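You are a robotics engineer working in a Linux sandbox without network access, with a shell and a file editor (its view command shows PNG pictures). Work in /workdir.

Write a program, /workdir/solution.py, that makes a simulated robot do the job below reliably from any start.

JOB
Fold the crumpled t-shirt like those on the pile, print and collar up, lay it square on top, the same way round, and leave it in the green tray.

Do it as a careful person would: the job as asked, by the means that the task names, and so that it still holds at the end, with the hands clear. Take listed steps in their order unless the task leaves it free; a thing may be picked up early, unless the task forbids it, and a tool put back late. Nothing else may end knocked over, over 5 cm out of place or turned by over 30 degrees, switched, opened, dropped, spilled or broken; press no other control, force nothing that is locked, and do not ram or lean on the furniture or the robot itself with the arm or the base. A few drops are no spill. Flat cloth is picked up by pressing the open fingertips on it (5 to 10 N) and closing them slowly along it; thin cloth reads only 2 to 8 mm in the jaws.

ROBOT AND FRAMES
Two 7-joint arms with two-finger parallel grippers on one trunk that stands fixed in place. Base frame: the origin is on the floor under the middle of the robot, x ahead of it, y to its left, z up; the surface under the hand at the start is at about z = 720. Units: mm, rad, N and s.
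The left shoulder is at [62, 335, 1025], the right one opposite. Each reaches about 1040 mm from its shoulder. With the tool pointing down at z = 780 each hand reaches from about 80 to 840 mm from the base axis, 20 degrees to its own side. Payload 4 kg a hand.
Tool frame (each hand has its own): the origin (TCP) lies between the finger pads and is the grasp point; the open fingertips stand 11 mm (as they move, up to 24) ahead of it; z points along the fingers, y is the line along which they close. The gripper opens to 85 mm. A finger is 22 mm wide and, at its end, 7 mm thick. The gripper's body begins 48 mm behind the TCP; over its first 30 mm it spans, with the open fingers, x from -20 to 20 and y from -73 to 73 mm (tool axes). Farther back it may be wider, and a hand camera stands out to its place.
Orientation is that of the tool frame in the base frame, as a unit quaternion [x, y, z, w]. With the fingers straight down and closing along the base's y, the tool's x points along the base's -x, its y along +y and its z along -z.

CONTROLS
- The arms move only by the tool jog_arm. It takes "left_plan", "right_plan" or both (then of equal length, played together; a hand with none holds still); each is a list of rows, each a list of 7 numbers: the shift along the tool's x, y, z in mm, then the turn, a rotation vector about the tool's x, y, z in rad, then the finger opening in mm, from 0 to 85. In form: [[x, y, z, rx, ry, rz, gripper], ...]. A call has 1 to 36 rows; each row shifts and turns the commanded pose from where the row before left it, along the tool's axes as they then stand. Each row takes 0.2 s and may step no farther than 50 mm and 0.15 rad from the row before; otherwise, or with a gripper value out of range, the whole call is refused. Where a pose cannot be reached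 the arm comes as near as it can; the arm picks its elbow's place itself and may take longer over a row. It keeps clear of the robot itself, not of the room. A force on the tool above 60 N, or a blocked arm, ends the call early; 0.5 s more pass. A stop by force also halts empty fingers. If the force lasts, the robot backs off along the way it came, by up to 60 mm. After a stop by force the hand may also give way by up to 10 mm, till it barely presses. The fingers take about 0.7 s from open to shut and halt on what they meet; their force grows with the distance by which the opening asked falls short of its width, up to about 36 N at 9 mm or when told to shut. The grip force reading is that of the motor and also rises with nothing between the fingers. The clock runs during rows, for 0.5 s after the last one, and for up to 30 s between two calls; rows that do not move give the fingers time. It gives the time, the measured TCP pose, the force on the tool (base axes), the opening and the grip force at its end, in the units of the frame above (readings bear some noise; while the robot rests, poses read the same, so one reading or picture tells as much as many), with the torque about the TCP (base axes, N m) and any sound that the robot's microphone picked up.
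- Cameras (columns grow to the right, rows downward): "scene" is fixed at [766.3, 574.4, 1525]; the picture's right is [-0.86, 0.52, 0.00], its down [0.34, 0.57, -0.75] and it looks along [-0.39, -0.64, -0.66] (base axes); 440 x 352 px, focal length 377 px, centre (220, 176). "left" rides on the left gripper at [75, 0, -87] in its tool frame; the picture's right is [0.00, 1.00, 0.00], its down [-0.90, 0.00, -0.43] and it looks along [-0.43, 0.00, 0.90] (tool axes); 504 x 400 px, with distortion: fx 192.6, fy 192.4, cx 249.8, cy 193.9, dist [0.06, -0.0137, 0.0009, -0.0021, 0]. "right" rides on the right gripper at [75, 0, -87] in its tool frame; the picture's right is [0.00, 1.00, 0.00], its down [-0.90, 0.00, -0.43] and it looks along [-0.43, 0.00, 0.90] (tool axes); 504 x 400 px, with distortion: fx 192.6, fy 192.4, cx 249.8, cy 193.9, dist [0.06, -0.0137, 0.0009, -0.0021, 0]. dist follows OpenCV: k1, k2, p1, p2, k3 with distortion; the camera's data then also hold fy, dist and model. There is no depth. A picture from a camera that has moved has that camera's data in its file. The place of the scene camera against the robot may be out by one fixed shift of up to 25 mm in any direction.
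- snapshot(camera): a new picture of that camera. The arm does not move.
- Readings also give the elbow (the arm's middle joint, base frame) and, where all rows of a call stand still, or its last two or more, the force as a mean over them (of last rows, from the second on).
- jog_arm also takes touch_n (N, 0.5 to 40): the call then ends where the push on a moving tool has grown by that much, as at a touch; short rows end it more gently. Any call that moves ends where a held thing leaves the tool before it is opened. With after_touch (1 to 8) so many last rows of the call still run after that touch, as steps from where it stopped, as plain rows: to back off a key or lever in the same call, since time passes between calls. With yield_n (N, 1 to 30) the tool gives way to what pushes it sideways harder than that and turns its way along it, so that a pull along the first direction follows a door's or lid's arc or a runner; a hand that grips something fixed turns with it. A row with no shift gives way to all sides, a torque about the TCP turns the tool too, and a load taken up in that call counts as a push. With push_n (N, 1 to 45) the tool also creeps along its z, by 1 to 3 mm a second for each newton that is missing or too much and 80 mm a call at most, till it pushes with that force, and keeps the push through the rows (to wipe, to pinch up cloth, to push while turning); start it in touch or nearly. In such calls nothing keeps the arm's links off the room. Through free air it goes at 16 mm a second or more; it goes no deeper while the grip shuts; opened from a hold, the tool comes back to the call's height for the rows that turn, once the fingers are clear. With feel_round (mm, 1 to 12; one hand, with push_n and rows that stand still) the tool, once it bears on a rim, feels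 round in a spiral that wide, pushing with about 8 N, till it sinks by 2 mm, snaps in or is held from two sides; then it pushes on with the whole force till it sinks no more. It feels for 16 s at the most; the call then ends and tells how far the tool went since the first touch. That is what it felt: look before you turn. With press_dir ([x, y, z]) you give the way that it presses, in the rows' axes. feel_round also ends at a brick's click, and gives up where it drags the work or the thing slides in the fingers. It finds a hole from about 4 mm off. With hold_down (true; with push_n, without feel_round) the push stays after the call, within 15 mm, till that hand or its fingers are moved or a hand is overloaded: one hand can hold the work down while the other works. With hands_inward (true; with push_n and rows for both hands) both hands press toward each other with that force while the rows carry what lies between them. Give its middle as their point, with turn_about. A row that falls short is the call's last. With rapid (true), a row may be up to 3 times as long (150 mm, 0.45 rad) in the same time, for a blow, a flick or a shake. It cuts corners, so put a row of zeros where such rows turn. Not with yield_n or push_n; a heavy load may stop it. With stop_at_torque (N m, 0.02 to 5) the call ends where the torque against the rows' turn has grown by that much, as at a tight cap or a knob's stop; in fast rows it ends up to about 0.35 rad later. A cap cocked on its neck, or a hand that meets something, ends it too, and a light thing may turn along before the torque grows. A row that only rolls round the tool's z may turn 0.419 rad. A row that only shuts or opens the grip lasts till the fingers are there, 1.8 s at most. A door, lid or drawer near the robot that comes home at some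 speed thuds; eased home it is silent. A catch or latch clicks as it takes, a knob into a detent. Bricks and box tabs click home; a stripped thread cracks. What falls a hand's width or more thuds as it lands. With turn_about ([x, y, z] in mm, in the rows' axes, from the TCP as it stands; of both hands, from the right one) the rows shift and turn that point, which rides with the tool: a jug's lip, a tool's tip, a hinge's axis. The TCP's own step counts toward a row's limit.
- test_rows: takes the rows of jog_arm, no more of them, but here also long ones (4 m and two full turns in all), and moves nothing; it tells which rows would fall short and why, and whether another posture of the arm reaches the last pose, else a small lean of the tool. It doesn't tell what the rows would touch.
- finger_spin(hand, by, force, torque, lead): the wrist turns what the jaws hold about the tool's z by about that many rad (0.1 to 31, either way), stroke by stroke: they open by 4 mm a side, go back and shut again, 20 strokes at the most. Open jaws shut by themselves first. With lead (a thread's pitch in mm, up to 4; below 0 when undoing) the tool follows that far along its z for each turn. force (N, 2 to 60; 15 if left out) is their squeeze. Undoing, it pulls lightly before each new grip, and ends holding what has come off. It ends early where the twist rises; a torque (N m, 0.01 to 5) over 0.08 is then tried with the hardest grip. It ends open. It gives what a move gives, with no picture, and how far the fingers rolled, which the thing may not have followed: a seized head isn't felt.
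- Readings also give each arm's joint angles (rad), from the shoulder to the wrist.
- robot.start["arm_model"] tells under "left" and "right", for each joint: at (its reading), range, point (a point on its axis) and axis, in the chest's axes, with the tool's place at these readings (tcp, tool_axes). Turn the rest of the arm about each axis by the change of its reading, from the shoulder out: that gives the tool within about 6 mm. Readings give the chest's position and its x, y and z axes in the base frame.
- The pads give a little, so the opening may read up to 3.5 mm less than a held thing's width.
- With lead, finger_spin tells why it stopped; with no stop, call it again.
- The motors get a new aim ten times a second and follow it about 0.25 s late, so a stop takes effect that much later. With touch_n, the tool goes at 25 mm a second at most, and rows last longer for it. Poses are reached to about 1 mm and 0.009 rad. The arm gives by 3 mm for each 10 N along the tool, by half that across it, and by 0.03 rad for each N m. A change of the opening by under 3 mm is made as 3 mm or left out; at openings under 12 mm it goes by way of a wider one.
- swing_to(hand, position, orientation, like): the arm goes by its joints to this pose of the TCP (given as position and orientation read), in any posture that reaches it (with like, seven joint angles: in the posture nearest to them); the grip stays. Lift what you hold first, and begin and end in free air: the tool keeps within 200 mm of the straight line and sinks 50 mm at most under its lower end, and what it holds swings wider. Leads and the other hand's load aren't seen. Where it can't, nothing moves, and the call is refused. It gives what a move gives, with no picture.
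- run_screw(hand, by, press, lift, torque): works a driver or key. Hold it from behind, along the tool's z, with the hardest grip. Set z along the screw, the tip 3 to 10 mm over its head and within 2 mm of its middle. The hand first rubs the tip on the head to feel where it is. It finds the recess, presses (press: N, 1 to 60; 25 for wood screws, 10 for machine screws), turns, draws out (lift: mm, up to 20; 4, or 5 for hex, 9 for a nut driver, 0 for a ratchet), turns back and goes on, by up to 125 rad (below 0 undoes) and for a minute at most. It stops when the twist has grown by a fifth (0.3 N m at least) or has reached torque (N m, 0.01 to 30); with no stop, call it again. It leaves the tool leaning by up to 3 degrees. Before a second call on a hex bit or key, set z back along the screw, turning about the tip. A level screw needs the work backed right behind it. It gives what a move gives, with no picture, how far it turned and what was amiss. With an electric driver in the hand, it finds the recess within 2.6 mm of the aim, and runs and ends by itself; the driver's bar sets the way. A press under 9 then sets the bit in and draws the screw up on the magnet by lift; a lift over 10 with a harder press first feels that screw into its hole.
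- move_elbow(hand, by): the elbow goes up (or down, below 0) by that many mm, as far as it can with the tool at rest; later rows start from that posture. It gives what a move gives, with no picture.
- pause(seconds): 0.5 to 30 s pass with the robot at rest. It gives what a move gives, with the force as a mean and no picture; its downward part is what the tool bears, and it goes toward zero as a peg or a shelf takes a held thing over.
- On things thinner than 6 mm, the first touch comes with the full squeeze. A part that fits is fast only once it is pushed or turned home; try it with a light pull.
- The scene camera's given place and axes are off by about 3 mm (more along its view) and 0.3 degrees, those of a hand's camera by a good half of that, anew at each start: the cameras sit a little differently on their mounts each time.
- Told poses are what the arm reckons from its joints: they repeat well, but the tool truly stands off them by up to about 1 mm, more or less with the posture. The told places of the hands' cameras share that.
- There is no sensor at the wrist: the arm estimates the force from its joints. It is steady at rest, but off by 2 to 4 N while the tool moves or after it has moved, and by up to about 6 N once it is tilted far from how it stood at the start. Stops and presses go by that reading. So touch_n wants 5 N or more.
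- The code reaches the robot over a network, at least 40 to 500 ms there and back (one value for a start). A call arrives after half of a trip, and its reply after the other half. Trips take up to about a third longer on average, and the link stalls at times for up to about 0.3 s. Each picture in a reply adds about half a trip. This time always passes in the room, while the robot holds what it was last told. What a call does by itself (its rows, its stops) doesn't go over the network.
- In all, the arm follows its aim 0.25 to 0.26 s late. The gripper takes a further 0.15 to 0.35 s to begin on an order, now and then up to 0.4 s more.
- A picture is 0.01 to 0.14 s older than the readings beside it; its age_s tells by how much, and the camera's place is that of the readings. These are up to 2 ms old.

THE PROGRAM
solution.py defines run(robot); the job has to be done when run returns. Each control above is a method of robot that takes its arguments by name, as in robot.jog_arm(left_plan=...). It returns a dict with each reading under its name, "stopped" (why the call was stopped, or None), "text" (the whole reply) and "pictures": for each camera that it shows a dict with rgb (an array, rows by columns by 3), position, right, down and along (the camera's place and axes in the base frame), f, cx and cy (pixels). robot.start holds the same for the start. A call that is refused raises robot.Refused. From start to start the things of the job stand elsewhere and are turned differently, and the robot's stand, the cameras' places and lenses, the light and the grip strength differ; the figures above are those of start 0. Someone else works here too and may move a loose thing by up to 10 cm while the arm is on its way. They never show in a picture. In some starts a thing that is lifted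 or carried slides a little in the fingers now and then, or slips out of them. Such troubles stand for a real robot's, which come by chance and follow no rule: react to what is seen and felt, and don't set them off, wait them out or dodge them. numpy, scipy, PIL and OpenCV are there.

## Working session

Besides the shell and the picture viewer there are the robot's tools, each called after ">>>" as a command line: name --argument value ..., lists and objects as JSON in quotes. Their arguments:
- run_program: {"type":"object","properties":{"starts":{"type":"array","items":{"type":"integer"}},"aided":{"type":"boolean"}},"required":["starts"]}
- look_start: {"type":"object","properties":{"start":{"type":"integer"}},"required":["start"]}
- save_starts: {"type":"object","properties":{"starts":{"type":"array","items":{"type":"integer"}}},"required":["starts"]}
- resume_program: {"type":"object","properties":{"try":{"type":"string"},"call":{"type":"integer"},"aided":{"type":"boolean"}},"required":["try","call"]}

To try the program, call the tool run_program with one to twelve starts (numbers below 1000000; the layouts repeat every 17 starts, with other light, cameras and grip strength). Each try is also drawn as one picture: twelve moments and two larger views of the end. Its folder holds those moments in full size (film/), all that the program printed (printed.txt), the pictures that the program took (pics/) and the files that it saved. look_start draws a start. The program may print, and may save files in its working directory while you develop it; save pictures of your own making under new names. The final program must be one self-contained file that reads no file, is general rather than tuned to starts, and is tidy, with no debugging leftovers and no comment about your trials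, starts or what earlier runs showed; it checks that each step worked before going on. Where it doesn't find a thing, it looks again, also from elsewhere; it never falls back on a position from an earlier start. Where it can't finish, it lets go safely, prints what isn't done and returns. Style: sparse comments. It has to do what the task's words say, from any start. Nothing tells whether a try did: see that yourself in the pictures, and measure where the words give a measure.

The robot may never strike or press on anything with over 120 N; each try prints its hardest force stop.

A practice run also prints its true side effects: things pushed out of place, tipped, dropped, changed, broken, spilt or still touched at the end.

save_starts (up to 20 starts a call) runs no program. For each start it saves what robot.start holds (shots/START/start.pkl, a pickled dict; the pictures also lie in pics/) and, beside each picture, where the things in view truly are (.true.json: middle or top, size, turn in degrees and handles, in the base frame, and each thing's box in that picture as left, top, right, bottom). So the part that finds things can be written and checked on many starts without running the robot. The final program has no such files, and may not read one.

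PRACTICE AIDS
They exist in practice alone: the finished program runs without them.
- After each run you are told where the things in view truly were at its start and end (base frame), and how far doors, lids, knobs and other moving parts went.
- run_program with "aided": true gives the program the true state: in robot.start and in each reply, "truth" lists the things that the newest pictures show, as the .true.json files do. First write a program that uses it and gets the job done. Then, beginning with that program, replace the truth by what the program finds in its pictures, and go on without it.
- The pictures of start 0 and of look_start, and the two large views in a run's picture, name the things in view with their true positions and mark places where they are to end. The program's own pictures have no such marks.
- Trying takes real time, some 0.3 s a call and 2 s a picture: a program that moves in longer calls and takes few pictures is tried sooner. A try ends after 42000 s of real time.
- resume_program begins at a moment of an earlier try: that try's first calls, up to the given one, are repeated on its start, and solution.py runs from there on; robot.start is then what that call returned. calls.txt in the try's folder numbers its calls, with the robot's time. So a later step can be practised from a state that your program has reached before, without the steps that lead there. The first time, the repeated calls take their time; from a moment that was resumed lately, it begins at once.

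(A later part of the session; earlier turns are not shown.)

```bash
cd /workdir && cat src/a_base.py src/b_sight.py
```

```text
"""Spread a crumpled t-shirt on the table, fold it like those on the pile and lay it on top."""
import contextlib
import itertools
import math

import cv2
import numpy as np
from scipy import ndimage
from scipy.spatial.transform import Rotation

HANDS = ('left', 'right')
SIDE = {'left': 1, 'right': -1}
SHOULDER = {'left': np.array([62.0, 335, 1025]), 'right': np.array([62.0, -335, 1025])}
UPPER_ARM, FOREARM = 420.6, 314.5
LINK_RADII = [56] * 9 + [70, 66, 62, 56, 52, 50, 50, 50, 50]
TIP = 24.0          # shut fingertips ahead of the TCP
HAND = 334.0        # shut fingertips ahead of the wrist
TABLE = 720.0
TWIST = 2.72        # how far the last joint may be turned


class Trouble(Exception):
    """A step did not work."""


class NoWay(Trouble):
    """The hands cannot make a move; nothing has been touched."""


class Halted(Trouble):
    """The robot ended a move short of its goal."""


def unit(v):
    return np.divide(v, max(math.hypot(*v), 1e-9))


def heading(angle):
    return np.array([np.cos(angle), np.sin(angle)])


def angle_of(v):
    return float(np.arctan2(v[1], v[0]))


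def left_of(v):
    return np.array([-v[1], v[0]])


def frame_of(way):
    """Rows: this way and the way to its left."""
    return np.array([way, left_of(way)])


def wrap(angle):
    return (angle + np.pi) % (2 * np.pi) - np.pi


def dist(a, b):
    return math.dist(np.ravel(a), np.ravel(b))


# ---------------------------------------------------------------- arms
# A pose is [x, y, z of the fingertips, yaw, lean x, lean y, opening]. The yaw is the heading of the
# camera's side of the hand; the lean is the way the fingers point off the vertical, in rad.

def pose(xy, z, yaw, lean=(0, 0), gap=0):
    return np.array([xy[0], xy[1], z, yaw, lean[0], lean[1], gap], float)


FAST, CARRY = 110, 80       # mm a row
PARK = {hand: pose((470, 400 * SIDE[hand]), 1040, 0, gap=85) for hand in HANDS}


def altered(p, shift=(0, 0), up=0, turn=0, lean=(0, 0), gap=None):
    q = p + [shift[0], shift[1], up, turn, lean[0], lean[1], 0]
    if gap is not None:
        q[6] = gap
    return q


def axes(p):
    c, s = np.cos(p[3]), np.sin(p[3])
    return cv2.Rodrigues(np.array([p[5], -p[4], 0.0]))[0] @ [[c, s, 0], [s, -c, 0], [0, 0, -1]]


def pointing(p):
    tilt = np.hypot(p[4], p[5])
    return np.append(p[4:6] * np.sinc(tilt / np.pi), -np.cos(tilt))


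def skeleton(hand, p):
    """Shoulder, raised elbow, wrist and fingertips."""
    shoulder, wrist = SHOULDER[hand], p[:3] - HAND * pointing(p)
    span = min(dist(wrist, shoulder), UPPER_ARM + FOREARM - 1)
    way = unit(wrist - shoulder)
    along = (UPPER_ARM ** 2 - FOREARM ** 2 + span ** 2) / (2 * span)
    rise = np.sqrt(max(UPPER_ARM ** 2 - along ** 2, 0))
    return np.array([shoulder, shoulder + along * way + rise * unit([0, 0, 1] - way[2] * way), wrist, p[:3]])


def camera_of(p):
    return p[:3] + axes(p) @ (80, 0, -111)


def reachable(hand, p):
    shoulder, elbow, wrist, tip = skeleton(hand, p)
    bend = np.arccos(np.clip(unit(wrist - elbow) @ unit(tip - wrist), -1, 1))
    return 275 < dist(wrist, shoulder) < 708 and bend < 1.92 and camera_of(p)[2] > TABLE + 70


def hand_for(xy):
    return 'left' if xy[1] > 0 else 'right'


def outward(hand, xy):
    return unit(np.asarray(xy)[:2] - SHOULDER[hand][:2])


def facing(xy):
    """The way both arms together face to work at a place."""
    return unit(np.add(xy, [300, 0]))


def leaned(hand, p, level=False):
    """The pose with the least added lean that the arm reaches. A `level` lean keeps both fingertips as low."""
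    way = outward(hand, p)
    if dist(skeleton(hand, p)[2], SHOULDER[hand]) < 300:
        way = -way
    if level:
        way = np.sign(way @ heading(p[3])) * heading(p[3])
    for tilt in np.arange(0, 0.75 if level else 1.25, 0.03):
        q = altered(p, lean=tilt * way)
        if reachable(hand, q):
            return q
    raise Trouble(f'the {hand} hand does not reach {np.round(p[:3])}')


def twist(hand, xy, yaw):
    """How far the last joint is from the middle of its range."""
    return abs(yaw - angle_of(outward(hand, xy)))


def balls(hand, p):
    """Centres and radii of balls that cover an arm with its gripper and camera."""
    shoulder, elbow, wrist, tip = skeleton(hand, p)
    knuckle = 22 + p[6] / 7
    on_hand = np.array([(0, y, -z, 39) for y in (knuckle, -knuckle) for z in (75, 115)] + [(0, 0, -z, 50) for z in (165, 205, 250, 290)]
                       + [(84, y, -111, 27) for y in (-25, 0, 25)] + [(0, y * p[6] / 2, -15, 18) for y in (1, -1)])
    links = np.vstack([np.linspace(shoulder, elbow, 9), np.linspace(elbow, wrist, 9)])
    return np.vstack([links, tip + on_hand[:, :3] @ axes(p).T]), np.concatenate([LINK_RADII, on_hand[:, 3]])


def arm_gap(poses):
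    """Room between the two arms."""
    (left, left_radii), (right, right_radii) = (balls(hand, poses[hand]) for hand in HANDS)
    return float((np.linalg.norm(left[:, None] - right, axis=2) - left_radii[:, None] - right_radii).min())


def settled(poses, firm=None, room=3):
    """Both hands' poses, leaned as far as reach and the room between the arms demand. A firm hand does not give way."""
    line, side = unit(poses['left'][:2] - poses['right'][:2]), left_of(facing((poses['left'][:2] + poses['right'][:2]) / 2))
    for apart in (unit(line + 0.8 * side), line, side):
        with contextlib.suppress(Trouble):
            for tilt in np.arange(0, 0.7, 0.03):
                tried = {hand: leaned(hand, altered(poses[hand], lean=-SIDE[hand] * (hand != firm) * tilt * apart)) for hand in HANDS}
                if arm_gap(tried) > room:
                    return tried
    if firm:
        return settled(poses, None, room)
    raise Trouble('the arms would meet or not reach')


def between(a, b, step, turn):
    """Evenly spaced poses from a to b."""
    rows = 1
    for hand in b:
        swing = dist(a[hand][3:6], b[hand][3:6])
        rows = max(rows, int(np.ceil((dist(a[hand][:3], b[hand][:3]) + TIP * swing) / step)), int(np.ceil(swing / turn)))
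    return [{hand: a[hand] + (b[hand] - a[hand]) * k / rows for hand in b} for k in range(1, rows + 1)]


def route(start, legs, firm, room, haste):
    """The rows of each leg. A leg is a pace in mm a row and the poses of the hands that move."""
    for pace, goal in legs:
        goal = {**start, **goal}
        yield [settled(row, firm, room) for row in between(start, goal, haste * pace, haste * 0.34)]
        start = goal


class Arms:
    def __init__(self, robot):
        self.robot, self.state, self.at = robot, robot.start, {}
        for hand in HANDS:
            roll = self.state[hand + '_joint angles'][6]
            self.at[hand] = self.measured(hand, -SIDE[hand] * roll, min(85, self.width(hand)))

    def width(self, hand):
        return self.state[hand + '_width']

    def squeeze(self, hand):
        return self.state[hand + '_grip_force']

    def wait(self):
        self.state = self.robot.pause(seconds=0.5)

    def force(self, hand):
        return np.array(self.state[hand + '_contact_force'])

    def measured(self, hand, near_yaw, gap):
        frame = Rotation.from_quat(self.state[hand + '_orientation']).as_matrix()
        z = frame[:, 2]
        lean = unit(z[:2]) * np.arccos(np.clip(-z[2], -1, 1))
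        x = Rotation.from_rotvec([-lean[1], lean[0], 0]).apply(frame[:, 0])
        tip = self.state[hand + '_position'] + TIP * z
        return pose(tip, tip[2], near_yaw + wrap(angle_of(x) - near_yaw), lean, gap)

    def raise_elbows(self):
        for hand in HANDS:
            elbow = skeleton(hand, self.at[hand])[1]
            sag = float(elbow[2] - self.state[hand + '_elbow'][2])
            if dist(elbow, self.state[hand + '_elbow']) > 75 and sag > 5:
                with contextlib.suppress(self.robot.Refused):
                    self.state = self.robot.move_elbow(hand=hand, by=sag)
                    log('ELBOW', hand, sag); log_move(self, [self.at], {})  #D

    def right_shoulders(self):
        """Park the empty hands and swing an arm whose shoulder has turned over back to the usual posture."""
        over = [hand for hand in HANDS if np.abs(self.state[hand + '_joint angles'])[[0, 2]].max() > 2.1
                or self.state[hand + '_joint angles'][1] < -0.4]
        for hand in over:
            self.go((FAST, PARK))
            azimuth = angle_of(outward(hand, PARK[hand]))
            like = [-SIDE[hand] * azimuth, 0.3, 0, 1.5, 0, 1.3, SIDE[hand] * azimuth]
            with contextlib.suppress(self.robot.Refused):
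                self.state = self.robot.swing_to(hand=hand, position=list(map(float, self.state[hand + '_position'])),
                                                 orientation=list(map(float, self.state[hand + '_orientation'])), like=like)
                log('SWING', hand); log_move(self, [self.at], {})  #D
        return bool(over)

    def approach(self, poses):
        """Bring the empty hands to these poses, in the elbow-up posture that the plans assume."""
        self.go((FAST, poses))
        if self.right_shoulders():
            self.go((FAST, poses))
        self.raise_elbows()

    def go(self, *legs, firm=None):
        """Follow the legs; where the robot halts to keep its arms apart, go on in shorter steps and with more room."""
        for room, haste in ((3, 1), (15, 0.4), (35, 0.25)):
            rows = list(route(self.at, legs, firm, room, haste))
            try:
                return self.play(sum(rows, []), rapid=True)
            except Halted:
                log('HALTED')  #D
                misses = [min(sum(dist(row[hand][:3], self.at[hand][:3]) for hand in HANDS) for row in leg) for leg in rows]
                legs = legs[np.argmin(misses):]
                self.raise_elbows()
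        raise Trouble('the arms do not get to their places')

    def play(self, rows, pressing=False, tolerant=False, **options):
        step, turn = (140, 0.43) if options.get('rapid') else (46, 0.14)
        track = []
        for row in rows:
            track += between(track[-1] if track else self.at, row, step, turn)
        for first in range(0, len(track), 36):
            self._jog(track[first:first + 36], pressing, tolerant or 'touch_n' in options, options)

    def _jog(self, track, pressing, tolerant, options):
        plans = {}
        for hand in track[0]:
            poses = [self.at[hand]] + [row[hand] for row in track]
            frames = [axes(p) for p in poses]
            tcps = [p[:3] - TIP * f[:, 2] for p, f in zip(poses, frames)]
            plans[hand + '_plan'] = [
                [*(frames[i].T @ (tcps[i + 1] - tcps[i])).tolist(),
                 *Rotation.from_matrix(frames[i].T @ frames[i + 1]).as_rotvec().tolist(),
                 float(np.clip(poses[i + 1][6], 0, 85))] for i in range(len(track))]
        try:
            self.state = self.robot.jog_arm(**plans, **options)
        except self.robot.Refused as refusal:
            raise Trouble(f'a move was refused: {refusal}')
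        log_move(self, track, options)  #D
        short = False
        for hand, goal in track[-1].items():
            nearest = min([self.at[hand]] + [row[hand] for row in track],
                          key=lambda p: dist(axes(p), Rotation.from_quat(self.state[hand + '_orientation']).as_matrix()))
            now = self.measured(hand, nearest[3], goal[6])
            miss = dist(now[:3], goal[:3]) + 100 * dist(now[3:6], goal[3:6])
            short |= miss > 25
            self.at[hand] = now if self.state['stopped'] or miss > (25 if pressing else 7) else goal
        if self.state['stopped'] and not tolerant:
            raise Trouble(f"a move was {self.state['stopped']}")
        if short and not tolerant:
            raise Halted('a pose is out of reach')

    def picture(self, camera):
        reply = self.robot.snapshot(camera=camera)
        log_snap(camera, reply)  #D
        return reply['pictures'][camera]
# ---------------------------------------------------------------- sight
# Pictures are turned into maps of level planes: rows along x, columns along y.

CELL = 2.0
ORIGIN = np.array([100.0, -1150.0])
GRID = np.stack(np.meshgrid(np.arange(520), np.arange(1150), indexing='ij'), -1) * CELL + ORIGIN
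FAR, RIGHT = 900.0, -570.0      # nothing is moved nearer to the walls than this
RIM = {'basket': TABLE + 45, 'tray': TABLE + 60}
OPEN_FINGER = [(0, 400), (0, 322), (45, 282), (90, 280), (112, 264), (148, 222), (168, 215), (184, 218),
               (190, 250), (164, 306), (170, 338), (198, 316), (250, 316), (250, 400)]
SHUT_FINGER = [(0, 400), (0, 368), (172, 254), (200, 256), (216, 218), (230, 206), (250, 206), (250, 400)]


def sample(chart, points):
    index = np.round((np.asarray(points) - ORIGIN) / CELL).astype(int)
    return chart[np.clip(index[..., 0], 0, chart.shape[0] - 1), np.clip(index[..., 1], 0, chart.shape[1] - 1)]


def painted(polygon):
    chart = np.zeros(GRID.shape[:2], np.uint8)
    cv2.fillPoly(chart, [np.round((polygon - ORIGIN) / CELL * 16).astype(np.int32)[:, ::-1]], 1, shift=4)
    return chart > 0


def depth_in(mask):
    """Distance to the edge of a mask, positive inside."""
    inside, outside = (cv2.distanceTransform(m.astype(np.uint8), cv2.DIST_L2, 5) for m in (mask, ~mask))
    return CELL * np.clip(np.where(mask, inside - 0.5, 0.5 - outside), -1e3, 1e3)


def opened(mask, mm):
    size = int(mm / CELL) | 1
    return cv2.morphologyEx(mask.astype(np.uint8), cv2.MORPH_OPEN, cv2.getStructuringElement(cv2.MORPH_ELLIPSE, (size, size))) > 0


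def closed(mask, mm):
    return ~opened(~mask, mm)


def blurred(chart, mm):
    return cv2.GaussianBlur(chart, (0, 0), mm / CELL)


def area(mask):
    return float(mask.sum()) * CELL ** 2


def middle_of(mask):
    return GRID[mask].mean(0)


def outline(mask):
    """Edge of the largest patch, counter-clockwise; None without one."""
    contours, _ = cv2.findContours(mask.astype(np.uint8), cv2.RETR_EXTERNAL, cv2.CHAIN_APPROX_NONE)
    if not contours:
        return None
    points = max(contours, key=cv2.contourArea)[:, 0, ::-1] * CELL + ORIGIN
    return points if cv2.contourArea(points.astype(np.float32), True) > 0 else points[::-1]


def patch(mask):
    edge = outline(mask)
    return mask if edge is None else painted(edge)


def hull(mask):
    edge = outline(mask)
    return mask if edge is None else painted(cv2.convexHull(edge.astype(np.float32))[:, 0])


class View:
    """One picture of a hand's camera, sorted into kinds of surface. `finger` outlines what the gripper's left half hides."""

    def __init__(self, picture, finger=OPEN_FINGER):
        self.camera, self.level, self.grid = picture, None, None
        rgb = cv2.GaussianBlur(np.asarray(picture['rgb'], np.float32), (0, 0), 0.7)
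        logs = np.log(rgb + 4)
        red, yellow = logs[..., 0] - logs[..., 1], logs[..., 1] - logs[..., 2]
        seen = np.ones(red.shape, np.uint8)
        cv2.fillPoly(seen, [np.array(finger), np.multiply(finger, [-1, 1]) + [498, 0]], 0)
        seen[310:, -8:] = 0
        wood = (seen > 0) & (red > 0.12) & (red < 0.65) & (yellow > 0.2) & (np.abs(yellow - red - 0.15) < 0.3)
        if wood.mean() > 0.05:
            red += np.clip(0.4 - np.median(red[wood]), -0.02, 0.14)
            yellow += np.clip(0.5 - np.median(yellow[wood]), -0.02, 0.16)
        lit = rgb.max(2) > 22
        cloth = np.minimum.reduce([yellow - 0.17 - 1.8 * red, yellow - 0.57, 2 * red + 0.1])
        self.layers = {
            'seen': seen - 0.5,
            'cloth': np.where(lit, cloth, -0.3),
            'tray': np.where(lit, np.minimum(-0.15 - red, yellow - 0.2), -0.3),
            'basket': np.where(lit, np.minimum(0.05 - yellow, -0.03 - red), -0.3),
            'wood': np.where(lit, np.minimum(red - 0.1, yellow - np.maximum(0.2, 1.15 * red - 0.15)), -0.3),
            'yellow': yellow,
            'light': logs[..., 1]}

    def pixels(self, points, z):
        c = self.camera
        frame = np.array([c['right'], c['down'], c['along']], np.float32)
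        rays = (points - c['position'][:2]).astype(np.float32) @ frame[:, :2].T + np.float32(z - c['position'][2]) * frame[:, 2]
        x, y = (rays[..., i] / np.maximum(rays[..., 2], 1) for i in (0, 1))
        k1, k2, p1, p2, fx, fy, cx, cy = np.float32([*c['dist'][:4], c['f'], c['fy'], c['cx'], c['cy']])
        r = np.minimum(x * x + y * y, 3.5)
        bulge = 1 + k1 * r + k2 * r * r
        return ((x * bulge + 2 * p1 * x * y + p2 * (r + 2 * x * x)) * fx + cx,
                np.where(r < 3.2, (y * bulge + p1 * (r + 2 * y * y) + 2 * p2 * x * y) * fy + cy, np.float32(-9)))

    def read(self, layer, pixels):
        return cv2.remap(self.layers[layer].astype(np.float32), *pixels, cv2.INTER_LINEAR, borderValue=-1)

    def chart(self, layer, z):
        if z != self.level:
            self.level, self.grid = z, self.pixels(GRID, z)
        return self.read(layer, self.grid)

    def mask(self, layer, z):
        return (self.chart(layer, z) > 0) & (self.chart('seen', z) > 0.4)


def agreed(views, layer, z):
    """Where all views that see a place show this surface there."""
    some = np.any([view.mask(layer, z) for view in views], 0)
    return some & np.all([view.mask(layer, z) | ~view.mask('seen', z) for view in views], 0)


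def cloth_in(views, z, within):
    """The largest piece of cloth within a region, with its dark folds filled in."""
    return patch(opened(closed(agreed(views, 'cloth', z) & within, 22), 8))


def container(views, kind):
    """Footprint of the basket or the tray; None if it is not in view."""
    top, foot = (hull(opened(np.any([view.mask(kind, z) for view in views], 0), 5)) for z in (RIM[kind], TABLE))
    return top & foot if area(top & foot) > 9000 else None


def table_top(views, things):
    """The table, from its near edge and from where its colour or brightness breaks off on the left."""
    x, y = GRID[:, 0, 0], GRID[0, :, 1]
    known = np.any([view.mask('seen', TABLE) for view in views], 0)
    top = np.any([view.mask(layer, TABLE) for view in views for layer in ('wood', 'cloth', 'tray', 'basket')], 0)
    gaps, nearest = ndimage.distance_transform_edt(~known, return_indices=True)
    top = patch(opened(closed(top[tuple(nearest)], 24) & (gaps * CELL < 70), 60))
    near = np.median(x[top.argmax(0)][np.abs(y) < 450])
    rows = (x > max(near + 30, 340)) & (x < 800)
    light = np.percentile(views[0].chart('light', TABLE)[rows], 70, axis=0)
    ends = (top[rows].mean(0) < 0.3) | (np.roll(light, 6) - light > 0.25)
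    taken = y[things.any(0)]
    left, right = y[ends & (y > taken.max() + 110)].min(initial=y[-1]), min(RIGHT, taken.min())
    return (GRID[..., 0] > near) & (GRID[..., 0] < FAR) & (GRID[..., 1] < left) & (GRID[..., 1] > right)


class Box:
    """The smallest rectangle round a mask; `way` runs along its longer side."""

    def __init__(self, mask):
        centre, size, degrees = cv2.minAreaRect(outline(mask).astype(np.float32))
        self.centre, self.size = np.array(centre), np.sort(size)[::-1] + CELL
        self.way = heading(np.radians(degrees + 90 * (size[1] > size[0])))

    def offset(self, centre, way):
        """How far it is from this place and way round, in mm."""
        return max(dist(self.centre, centre), 100 * abs(self.way @ left_of(way)))


def print_marks(view, mask, z):
    """How much bluer than the cloth each place within the mask is."""
    yellow, seen = view.chart('yellow', z), view.mask('seen', z) & (depth_in(mask) > 12)
    return seen * (np.median(yellow[seen]) - yellow) if seen.any() else np.zeros(mask.shape)


def print_bar(views, mask, z):
    """Middle of the solid bar under the collar; None if it does not show."""
    middles = []
    for view in views:
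        solid = blurred(print_marks(view, mask, z), 4)
        if solid.max() > 0.54:
            labels, _ = ndimage.label(solid > 0.6 * solid.max())
            middles.append(middle_of(labels == labels.flat[solid.argmax()]))
    return np.mean(middles, 0) if middles else None


def spots_round(centre, way, length, width):
    """A rectangular grid of places."""
    return centre + np.stack(np.mgrid[-length / 2:length / 2:CELL, -width / 2:width / 2:CELL], -1) @ frame_of(way)


def relief(views, spots):
    """Heights of the cloth over a grid of places: where its grain looks alike in two views."""
    def grain(view, z):
        light = view.read('light', view.pixels(spots, z))
        light = blurred(light, 1.2) - blurred(light, 6)
        return light / np.sqrt(blurred(light ** 2, 4.5) + 1e-6)

    heights = TABLE + np.arange(20, 120, 2)
    return heights[np.argmax([blurred(grain(views[0], z) * grain(views[1], z), 9) for z in heights], 0)]


class Bundle:
    """A folded shirt, print up: centre, way to the collar, length and width."""

    def __init__(self, views, mask, z, way=None):
        self.mask, self.z, self.edge, self.bar = mask, z, outline(mask), print_bar(views, mask, z)
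        if self.bar is None:
            raise Trouble('no print shows on the folded shirt')
        if way is None:
            offsets, marks = GRID[mask] - self.bar, np.mean([print_marks(view, mask, z)[mask] for view in views], 0)
            lettering = np.clip(marks - 0.12, 0, 0.3) * (np.linalg.norm(offsets, axis=1) > 22)
            way = -lettering @ offsets
            self.hint = way  #D
        self.way = heading(min(angle_of(way) + np.radians(np.arange(-40, 40.1, 0.5)), key=self.unevenness))
        low, high = self.extent(self.way)
        self.size, self.centre = high - low, (low + high) / 2 @ frame_of(self.way)
        self.length, self.width = self.size

    def local(self, points):
        return (points - self.centre) @ frame_of(self.way).T

    def extent(self, way):
        return np.percentile(self.edge @ frame_of(way).T, (4, 96), axis=0)

    def unevenness(self, angle):
        """How far the edge runs from the two sides and the folded end of its rectangle."""
        way = heading(angle)
        along, across = self.edge @ way, self.edge @ left_of(way)
        (back, right), (_, left) = self.extent(way)
        return np.minimum(np.abs([along - back, across - right, across - left]).min(0), 15).mean()

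    def overhang(self, edge):
        """How far an edge reaches beyond the rectangle of this one."""
        return float((np.abs(self.local(edge)) - self.size / 2).max())

    def grips(self):
        """Grips at the two corners of the folded end."""
        along, across = self.local(self.edge).T
        corners = np.array([-1, 1]) * (self.width / 2 - 20)
        back = np.mean([along[np.abs(across - corner) < 10].min() for corner in corners])
        return [Grip(self.centre + (back, corner) @ frame_of(self.way), self.way, 30, swivel=0) for corner in corners]


def pile_in(views, tray):
    """The uppermost shirt in the tray, with whatever hangs from it."""
    def cloth_at(z):
        mask = cloth_in(views, z, depth_in(tray) > -30)
        if area(mask) < 12000:
            raise Trouble('no pile shows in the tray')
        return mask

    z = np.percentile(relief(views, spots_round(middle_of(cloth_at(RIM['tray'])), (1, 0), 100, 100)), 70)
    return Bundle(views, cloth_at(z - 4), z)
```

```bash
cd /workdir && cat src/c_shirt.py src/d_plan.py
```

```text
# ---------------------------------------------------------------- the shirt's shape
# Shirt coordinates: from its middle toward the collar, and to the left of that.

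HEM, ARMPIT, CUFF, SLEEVE = (-194, 143), (29, 145), (29, 178), (86, 224)
SHOULDER_TIP, NECK, BAR = (162, 119), (196, 48), (108, 0)
HALF_OUTLINE = np.array([HEM, ARMPIT, CUFF, SLEEVE, (138, 160), SHOULDER_TIP, NECK, (185, 0)], float)
LEVELS = np.linspace(-170, 150, 9)
HOME = np.array([600.0, 0.0])
HOLDS = {'hem': (HEM, (0.8, -0.6)), 'shoulders': (SHOULDER_TIP, (-0.92, -0.4)), 'sleeves': (SLEEVE, (0, -1))}


def beads(ring, spacing):
    """Evenly spaced points on a counter-clockwise ring, and the inward way at each."""
    loop = np.vstack([ring, ring[:1]])
    run = np.append(0, np.cumsum(np.linalg.norm(np.diff(loop, axis=0), axis=1)))
    marks = np.arange(0, run[-1], spacing)

    def at(shift):
        return np.stack([np.interp(marks + shift, run, column, period=run[-1]) for column in loop.T], 1)

    tangent = at(10) - at(-10)
    tangent /= np.maximum(np.linalg.norm(tangent, axis=1, keepdims=True), 1e-6)
    return (at(-3) + at(0) + at(3)) / 3, tangent[:, ::-1] * [-1, 1]


class Pattern:
    """The outline of the flat shirt."""

    def __init__(self):
        mask = painted(np.vstack([HALF_OUTLINE * [1, -1], HALF_OUTLINE[-2::-1]]) + HOME)
        self.depth = blurred(depth_in(mask), 3)
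        self.slope = np.stack(np.gradient(self.depth, CELL), -1)
        self.rim = beads(outline(mask), 5)[0] - HOME

    def likeness(self, points, inward):
        """For edge points in shirt coordinates: how well each lies on the outline, and how deep inside it."""
        depth = sample(self.depth, points + HOME)
        agrees = (sample(self.slope, points + HOME) * inward).sum(-1) > 0.6
        return agrees * np.clip(1.15 - np.abs(depth) / 20, 0, 1), depth

    def score(self, points, inward):
        match, depth = self.likeness(points, inward)
        return match.mean(-1) - 0.5 * (depth < -22).mean(-1)

    def refined(self, edge, inward, centre, angle):
        for _ in range(12):
            frame = frame_of(heading(angle))
            points = (edge - centre) @ frame.T
            match, depth = self.likeness(points, inward @ frame.T)
            slope = sample(self.slope, points + HOME)
            rates = np.column_stack([slope, (slope * points[:, ::-1] * [-1, 1]).sum(1) / 150])
            step = np.linalg.solve(rates.T * match @ rates + np.eye(3), rates.T @ (match * depth))
            centre, angle = centre + step[:2] @ frame, angle + step[2] / 150
        frame = frame_of(heading(angle))
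        return self.score((edge - centre) @ frame.T, inward @ frame.T), centre, angle


PATTERN = Pattern()


class Shirt:
    """The cloth on the table, and the place of the pattern that explains most of its edge."""

    def __init__(self, views, mask):
        self.update(views, mask)
        self.bar = print_bar(views, mask, TABLE + 4)
        fits = [PATTERN.refined(self.edge, self.inward, *guess) for guess in self.guesses()]
        self.score, self.centre, angle = max(((score + self.bar_bonus(centre, angle), centre, angle)
                                              for score, centre, angle in fits), key=lambda fit: fit[0])
        self.way = heading(angle)

    def update(self, views, mask):
        self.views, self.mask, self.depth = views, mask, depth_in(mask)
        self.edge, self.inward = beads(outline(mask), 5)

    def guesses(self):
        """The likeliest centres and angles."""
        middle, shifts, found = middle_of(self.mask), np.mgrid[-168:169:14, -168:169:14].reshape(2, -1).T, []
        for angle in np.radians(np.arange(0, 360, 6)):
            frame = frame_of(heading(angle))
            centres = middle - shifts @ frame
            scores = PATTERN.score((self.edge[::4] - middle) @ frame.T + shifts[:, None], self.inward[::4] @ frame.T)
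            scores += self.bar_bonus(centres, angle)
            found.append((scores.max(), centres[scores.argmax()], angle))
        return [guess[1:] for guess in sorted(found, key=lambda guess: -guess[0])[:14]]

    def bar_bonus(self, centre, angle):
        if self.bar is None:
            return 0
        return 0.12 * (np.linalg.norm(centre + BAR[0] * heading(angle) - self.bar, axis=-1) < 24)

    def place(self, point):
        return self.centre + np.asarray(point) @ frame_of(self.way)

    def local(self, points):
        return (points - self.centre) @ frame_of(self.way).T

    def exposure(self, hold):
        """Mean distance of the pattern's edge from the cloth's edge, round the worse of the two places to hold."""
        rim = PATTERN.rim
        return max(np.abs(sample(self.depth, self.place(rim[np.linalg.norm(rim - point, axis=1) < 45]))).mean()
                   for point in np.multiply(HOLDS[hold][0], [[1, 1], [1, -1]]))

    def flaw(self):
        """Greatest distance between the edges of the pattern and the cloth; sleeves may be curled."""
        rim = PATTERN.rim
        body = rim[(rim[:, 0] < ARMPIT[0] - 10) | (np.abs(rim[:, 1]) < 130)]
        return -float(min(sample(self.depth, self.place(body)).min(),
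                          sample(PATTERN.depth, self.local(self.edge) + HOME).min()))

    def wrinkles(self):
        """Depth of the darkest shading on the body."""
        spots = np.stack(np.mgrid[-170:165:2, -120:121:2], -1)
        light = np.mean([view.read('light', view.pixels(self.place(spots), TABLE + 4)) for view in self.views], 0)
        shade = blurred(light, 16) - blurred(light, 4)
        return np.percentile(shade[(spots[..., 0] < 10) | (np.abs(spots[..., 1]) < 85)], 99)

    def flat_on_its_face(self, leeway):
        across = self.local(self.edge)[:, 1]
        return (self.bar is None and self.flaw() < 20 * leeway and self.wrinkles() < 0.055 * leeway ** 2
                and min(across.max(), -across.min()) > ARMPIT[1] + 15)

    def sides(self):
        """Distances of the left and of the right edge from the middle line, at the LEVELS."""
        along, across = self.local(self.edge).T
        return np.array([[(side * across)[np.abs(along - level) < 12].max(initial=0) for level in LEVELS] for side in (1, -1)])

    def crease(self, view, side, levels):
        """Distance of one folded edge from the middle line, in a close view; None if it does not show."""
        across = np.arange(40, 140)
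        pixels = view.pixels(self.place(np.stack(np.meshgrid(levels, side * across, indexing='ij'), -1)), TABLE + 8)
        cloth, seen = ndimage.binary_opening(view.read('cloth', pixels) > 0, np.ones((1, 5))), view.read('seen', pixels) > 0.4
        beyond = len(across) + 3 - cloth[:, ::-1].argmax(1)
        found = [across[i] - 4 for row, i in zip(seen, beyond) if i < len(across) and row[i]]
        log('crease', np.array(found[::max(1, len(found) // 8)], float), len(found), 'of', len(levels))  #D
        return np.median(found) if len(found) > 5 else None

    def span(self):
        """Places of the hem and of the collar on the middle line."""
        return np.percentile(self.local(self.edge)[:, 0], (0, 100))

    def centre_between_sides(self):
        slope, offset = np.polyfit(LEVELS, np.subtract(*self.sides()) / 2, 1)
        self.centre, self.way = self.place((0, offset)), unit((1, slope)) @ frame_of(self.way)

    def grip_at(self, point, inward, bite, **options):
        """A grip on the cloth's edge nearest to a point of the pattern."""
        inward = unit(inward) @ frame_of(self.way)
        target = self.place(point) - 8 * inward
        return Grip(self.edge[np.linalg.norm(self.edge - target, axis=1).argmin()], inward, bite, **options)

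    def grips(self, hold):
        point, inward = HOLDS[hold]
        return [self.grip_at(np.multiply(point, [1, side]), np.multiply(inward, [1, side]), 22) for side in (1, -1)]

    def ends(self):
        """Grips at the two places of the edge that lie farthest apart."""
        spans = np.linalg.norm(self.edge[:, None] - self.edge, axis=2)
        return [tip_grip(self.mask, self.edge[i]) for i in np.unravel_index(spans.argmax(), spans.shape)]


def tip_grip(mask, tip, **options):
    points = GRID[mask]
    return Grip(tip, unit(points[np.linalg.norm(points - tip, axis=1) < 40].mean(0) - tip), 22, **options)


def loose_tips(mask, **options):
    """Grips on the parts that stick out farthest from a heap, best first."""
    edge, _ = beads(outline(mask), 5)
    reach = np.linalg.norm(edge - middle_of(mask), axis=1) - 0.7 * sample(depth_in(opened(mask, 100)), edge)
    peaks = np.flatnonzero(reach == ndimage.maximum_filter1d(reach, 15, mode='wrap'))
    return [tip_grip(mask, edge[i], **options) for i in sorted(peaks, key=lambda i: -reach[i])]
# ---------------------------------------------------------------- planning
# A station is (pace, the held points as x, y, z, how far they have turned since the pinch).

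STAGE = np.array([(a * x, b * y) for x, y in ((235, 0), (225, 70), (205, 140), (140, 185), (74, 222), (0, 222), (90, 70))
                  for a in (1, -1) for b in (1, -1)], float)


class Grip:
    """A pinch `bite` mm inside an edge: one finger pins the cloth, the other sweeps the edge up to it.

    The fingers may close up to `swivel` askew; the camera should be on the side toward `watch`."""

    def __init__(self, edge, inward, bite, z=TABLE, swivel=1.6, watch=(0, 0)):
        self.point, self.inward, self.gap = edge + bite * inward, inward, bite + 20
        self.z, self.swivel, self.watch = z, swivel, watch

    def opening(self, shut, wider=0):
        """The open pose from which the fingers close to this one."""
        closing, gap = axes(shut)[:, 1], self.gap + wider
        shift = -gap / 2 * (closing[:2] @ self.inward) * closing
        return altered(shut, shift[:2], shift[2], gap=gap)

    def poses(self, hand, walls):
        """Costs and poses of the ways to pinch here."""
        for off, half_turns in itertools.product((0, 0.35, -0.35, 0.7, -0.7, 1.1, -1.1, 1.5), range(-2, 2)):
            yaw = angle_of(self.inward) + off + np.pi * (half_turns + 0.5)
            if abs(off) > self.swivel or twist(hand, self.point, yaw) > TWIST:
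                continue
            shut = pose(self.point, self.z, yaw)
            try:
                shut[4:6] = leaned(hand, self.opening(leaned(hand, shut, True)), True)[4:6]
            except Trouble:
                continue
            knuckles = self.opening(shut)[:2] + np.outer(np.linspace(-1, 1, 7), left_of(heading(yaw))) * (self.gap / 2 + 20)
            if walls is None or sample(walls, knuckles).min() > 14:
                yield 0.7 * abs(off) + 2 * math.hypot(*shut[4:6]) - 0.4 * heading(yaw) @ self.watch, shut


class Carry:
    """The best way to pinch at the grips and take them through the stations of one of the paths."""

    def __init__(self, at, grips, paths, walls):
        poses = {(hand, i): list(grip.poses(hand, walls)) for hand in HANDS for i, grip in enumerate(grips)}
        best = np.inf
        for hands, (path, extra) in itertools.product(itertools.permutations(HANDS, len(grips)), paths):
            try:
                cost, shut, legs = self.tried(at, hands, path, poses)
            except Trouble:
                continue
            if cost + extra < best:
                best, self.grips, self.shut, self.legs = cost + extra, dict(zip(hands, grips)), shut, legs
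        if best == np.inf:
            raise NoWay('the hands cannot make the move')
        self.cost = best
        log('carry', list(self.grips), best, *self.shut.values())  #D

    @staticmethod
    def tried(at, hands, path, poses):
        if len(hands) == 2:
            for _, points, _ in path:
                line = SIDE[hands[0]] * (points[0, :2] - points[1, :2])
                if unit(line) @ left_of(facing(points[:, :2].mean(0))) < -0.45:
                    raise Trouble('the arms would cross')
        total, shut, close = 0, dict(PARK), dist(path[0][1][0], path[0][1][-1]) < 200
        for i, hand in enumerate(hands):
            options = []
            for cost, p in poses[hand, i]:
                wound = max(twist(hand, points[i], p[3] + turn) for _, points, turn in path)
                toward = unit(path[0][1][1 - i, :2] - p[:2]) @ heading(p[3]) if len(hands) == 2 else 0
                lean = leaned(hand, pose(path[-1][1][i], path[-1][1][i, 2], 0))[4:6]
                under = max(0, -lean @ heading(p[3] + path[-1][2]))
                if wound < TWIST and under < 0.35:
                    options.append((cost + 0.08 * abs(p[3] - at[hand][3]) + (0.15 + 0.4 * close) * toward + under + max(wound - 2.3, 0), p))
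            if not options:
                raise Trouble('no pinch suits')
            cost, shut[hand] = min(options, key=lambda option: option[0])
            total += cost
        total += 0.5 * max(dist(p, shut[other]) for hand in hands for other, p in settled(shut, hand).items())
        legs = [(pace, {hand: pose(points[i], points[i, 2], shut[hand][3] + turn) for i, hand in enumerate(hands)})
                for pace, points, turn in path]
        leans = [max(math.hypot(*p[4:6]) for p in settled({**PARK, **goal}).values()) for _, goal in legs]
        return total + 0.5 * max(leans) + leans[-1] + 0.15 * abs(path[-1][2]), shut, legs


def lay_path(grips, end, travel, turn, hang, floor=TABLE, drag=55, slack=0, rise=35, pace=CARRY):
    """Lift what hangs from the grips, turn it, and draw it out along `travel` till they are round `end`."""
    points = np.array([grip.point for grip in grips])
    middle = points.mean(0)
    spread = points - middle
    taut = spread * (1 + slack / max(dist(points[0], points[-1]), 1))
    start, top = end - (hang + drag) * travel, floor + hang + rise
    slow = 0.45 * pace

    def station(pace, centre, z, share, offsets=taut):
        return pace, np.column_stack([centre + offsets @ frame_of(heading(share * turn)), np.full(len(grips), z)]), share * turn

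    path = [station(slow, middle, grips[0].z + 35, 0, spread), station(pace, middle, top, 0)]
    path += [station(pace, middle + k * (start - 20 * travel - middle), top, k) for k in (0.25, 0.5, 0.75, 1)]
    return path + [station(slow, start - 10 * travel, floor + hang + 10, 1),
                   station(slow, start + 0.3 * hang * travel, floor + 0.75 * hang, 1),
                   station(slow, end - 30 * travel, floor + 35, 1), station(slow, end, floor + 12, 1)]


def stack_paths(grips, bundle, centre, way, z):
    """Paths that lay the folded shirt on a pile with this centre, way to the collar and height."""
    behind = -bundle.local(grips[0].point)[0]
    end = centre - (behind + 10) * way      # the pinch gathers up the end, and the rest hangs out longer
    turns = wrap(angle_of(way) - angle_of(bundle.way)) + np.array([0, -2, 2]) * np.pi
    return [(lay_path(grips, end, -way, turn, bundle.length / 2 + behind, z + 7, drag=36, slack=4, rise=55, pace=50), 0)
            for turn in turns if abs(turn) < 3.7]


def fold_path(grips, goals, landing, arch=0.36):
    """Arcs that bring the grips over to their goals."""
    path = []
    for phase in np.linspace(0, np.pi, 9)[1:]:
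        share = (1 - np.cos(phase)) / 2
        rows = [(*(grip.point + share * (goal - grip.point)),
                 grip.z + share * (landing - grip.z) + np.sin(phase) * (arch * dist(goal, grip.point) + 4))
                for grip, goal in zip(grips, goals)]
        path.append((60, np.array(rows), 0))
    return path


def strain(centres, way):
    """How far the hands would have to stretch or cramp to fold a shirt that lies at these centres."""
    frame, cost = frame_of(way), 0
    near = -np.sign(frame[1, 0])
    for hand in HANDS:
        if SIDE[hand] * way[1] > 0:
            own = [(74, 205), (74, -205), (165, -110 * near), (-160, 70 * near)]
        else:
            own = [(-180, 125), (-180, -125), (140, 100 * near)]
        reach = np.linalg.norm(centres[:, None] + own @ frame - SHOULDER[hand][:2], axis=2)
        cost += 0.5 * np.clip(reach.max(1) - 670, 0, None) + 0.6 * np.clip(280 - reach.min(1), 0, None)
    return cost


def stages(table, tray):
    """Costs, centres and ways to the collar of the places where the hands could spread and fold the shirt."""
    centres, on_table, found = np.mgrid[400:701:12, -300:421:12].reshape(2, -1).T, depth_in(table), []
    for angle in np.radians(np.arange(40, 141, 10)):
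        way = np.sign(tray[1]) * heading(angle)
        cost = crowding(on_table, centres[:, None] + STAGE @ frame_of(way), 29) + strain(centres, way)
        cost += 70 * np.abs(angle - np.pi / 2 - np.arctan2(centres[:, 1], centres[:, 0]))
        cost += 0.03 * np.linalg.norm(centres - [510, 0], axis=1) + 0.25 * np.clip(np.abs(centres[:, 1]) - 100, 0, None)
        found.append(np.column_stack([cost, centres, np.tile(way, (len(cost), 1))]))
    found = np.vstack(found)
    found = found[found[:, 0].argsort()[:4000]]
    return found[:, 0], found[:, 1:3], found[:, 3:]


def crowding(room, outlines, margin):
    return 0.3 * np.clip(margin - sample(room, outlines).min(-1), 0, None) ** 2


def slides(mask, table):
    """The shifts that keep the basket or the tray on the table and within one hand's reach."""
    rim, middle, on_table = outline(mask)[::5], middle_of(mask), depth_in(table)
    shifts = [np.array([x, side * y], float) for x in (0, -70, 70, 140, 210) for side in (1, -1) for y in range(80, 561, 30)]
    return [np.zeros(2)] + [
        shift for shift in shifts if sample(on_table, rim + shift).min() > -15
        and any(dist(middle, shoulder[:2]) < 760 and 340 < dist(middle + shift, shoulder[:2]) < 660 for shoulder in SHOULDER.values())]


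def docks(table, bins, cloth, swing):
    """Costs, centres and turns of places for the tray within both hands' reach, beside the folded shirt.

    With the tray as it stands, the hands would have to turn the shirt by `swing`."""
    room = np.minimum.reduce([depth_in(table) + 10, -depth_in(bins['basket']) - 25, -depth_in(cloth) - 62])
    middle = Box(bins['tray']).centre
    rim, centres = beads(outline(bins['tray']), 25)[0] - middle, np.vstack([middle, np.mgrid[400:761:20, -420:421:20].reshape(2, -1).T])
    reach = np.max([np.linalg.norm(centres - shoulder[:2], axis=1) for shoulder in SHOULDER.values()], 0)
    base = 0.5 * np.clip(reach - 640, 0, None) + 0.02 * np.linalg.norm(centres - middle, axis=1) + 15 * (centres != middle).any(1)
    for turn in (0, 0.4, -0.4, 0.8, -0.8, 1.25, -1.25):
        swept = np.hstack([middle + k * (centres - middle)[:, None] + rim @ frame_of(heading(k * turn)) for k in np.linspace(0.15, 1, 8)])
        cost = base + crowding(room, swept, 0) + 25 * abs(turn) + 150 * max(abs(wrap(swing + turn)) - 1.7, 0)
        yield cost.min(), centres[cost.argmin()], turn


def arrange(table, bins, pile):
    """How far to slide the basket and then the tray aside, and the centre and way of the stage that this leaves."""
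    base, centres, ways = stages(table, pile.centre)
    outlines = centres[:, None] + STAGE[:, :1] * ways[:, None] + STAGE[:, 1:] * ways[:, None, ::-1] * [-1, 1]
    room, costs = {kind: -depth_in(mask) for kind, mask in bins.items()}, {}
    for kind, margin, effort in (('basket', 46, 15), ('tray', 54, 15)):
        costs[kind] = [(shift, crowding(room[kind], outlines - shift, margin) + effort * shift.any() + 0.03 * math.hypot(*shift))
                       for shift in slides(bins[kind], table)]
    rim, steps, options = outline(bins['basket'])[::8], np.linspace(0.25, 1, 4)[:, None, None], []
    for first, one in costs['basket']:
        if first.any() and sample(room['tray'], rim + steps * first).min() < 20:
            continue
        totals = [(base + one + other, second) for second, other in costs['tray']
                  if not second.any() or sample(room['tray'], rim + first - steps * second).min() >= 20]
        total, second = min(totals, key=lambda option: option[0].min())
        options.append((total.min(), {'basket': first, 'tray': second}, centres[total.argmin()], ways[total.argmin()]))
    best = (np.inf,)
    for cost, shifts, centre, way in sorted(options, key=lambda option: option[0])[:30]:
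        if cost < best[0]:
            moved = {kind: painted(outline(bins[kind]) + shift) for kind, shift in shifts.items()}
            bundle = painted(centre + np.array([(0, 90), (-195, 90), (-195, -90), (0, -90)]) @ frame_of(way))
            cost += min(dock[0] for dock in docks(table, moved, bundle, angle_of(pile.way) - angle_of(-way)))
            best = min(best, (cost, shifts, centre, way), key=lambda option: option[0])
    log('arrange', best[0], min(option[0] for option in options))  #D
    return best[1:]


def rim_hold(kind, box, centre, turn, heap):
    """The hand, and its poses on the rim as it slides a container to this centre and turns it."""
    off_cloth, options = -depth_in(heap), []
    shares = np.linspace(0, 1, 2 + int(abs(turn) / 0.14))
    for normal, half in zip((*frame_of(box.way), *-frame_of(box.way)), np.tile(box.size / 2, 2)):
        for along, hand in itertools.product((0, -35, 35, -70, 70), HANDS):
            arm = (half - 3) * normal + along * left_of(normal)
            spots = np.array([box.centre + k * (centre - box.centre) + arm @ frame_of(heading(k * turn)) for k in shares])
            if sample(off_cloth, spots[0]) < 24 or spots[:, 0].max() > FAR - 60:
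                continue
            for cost, p in Grip(spots[0], -normal, 0, RIM[kind] - 22, swivel=0).poses(hand, None):
                poses = [pose(spot, p[2], p[3] + k * turn, p[4:6] @ frame_of(heading(k * turn))) for k, spot in zip(shares, spots)]
                if all(reachable(hand, q) and twist(hand, q, q[3]) < TWIST for q in poses):
                    lever = abs(arm @ left_of(unit(centre - box.centre)))
                    away = np.linalg.norm(spots - (450, 300 * SIDE[hand]), axis=1).max()
                    options.append((cost + 0.1 * abs(p[3]) + 0.003 * lever + 0.002 * away, hand, poses))
    if not options:
        raise NoWay(f'the {kind} cannot be slid there')
    return min(options, key=lambda option: option[0])[1:]
```

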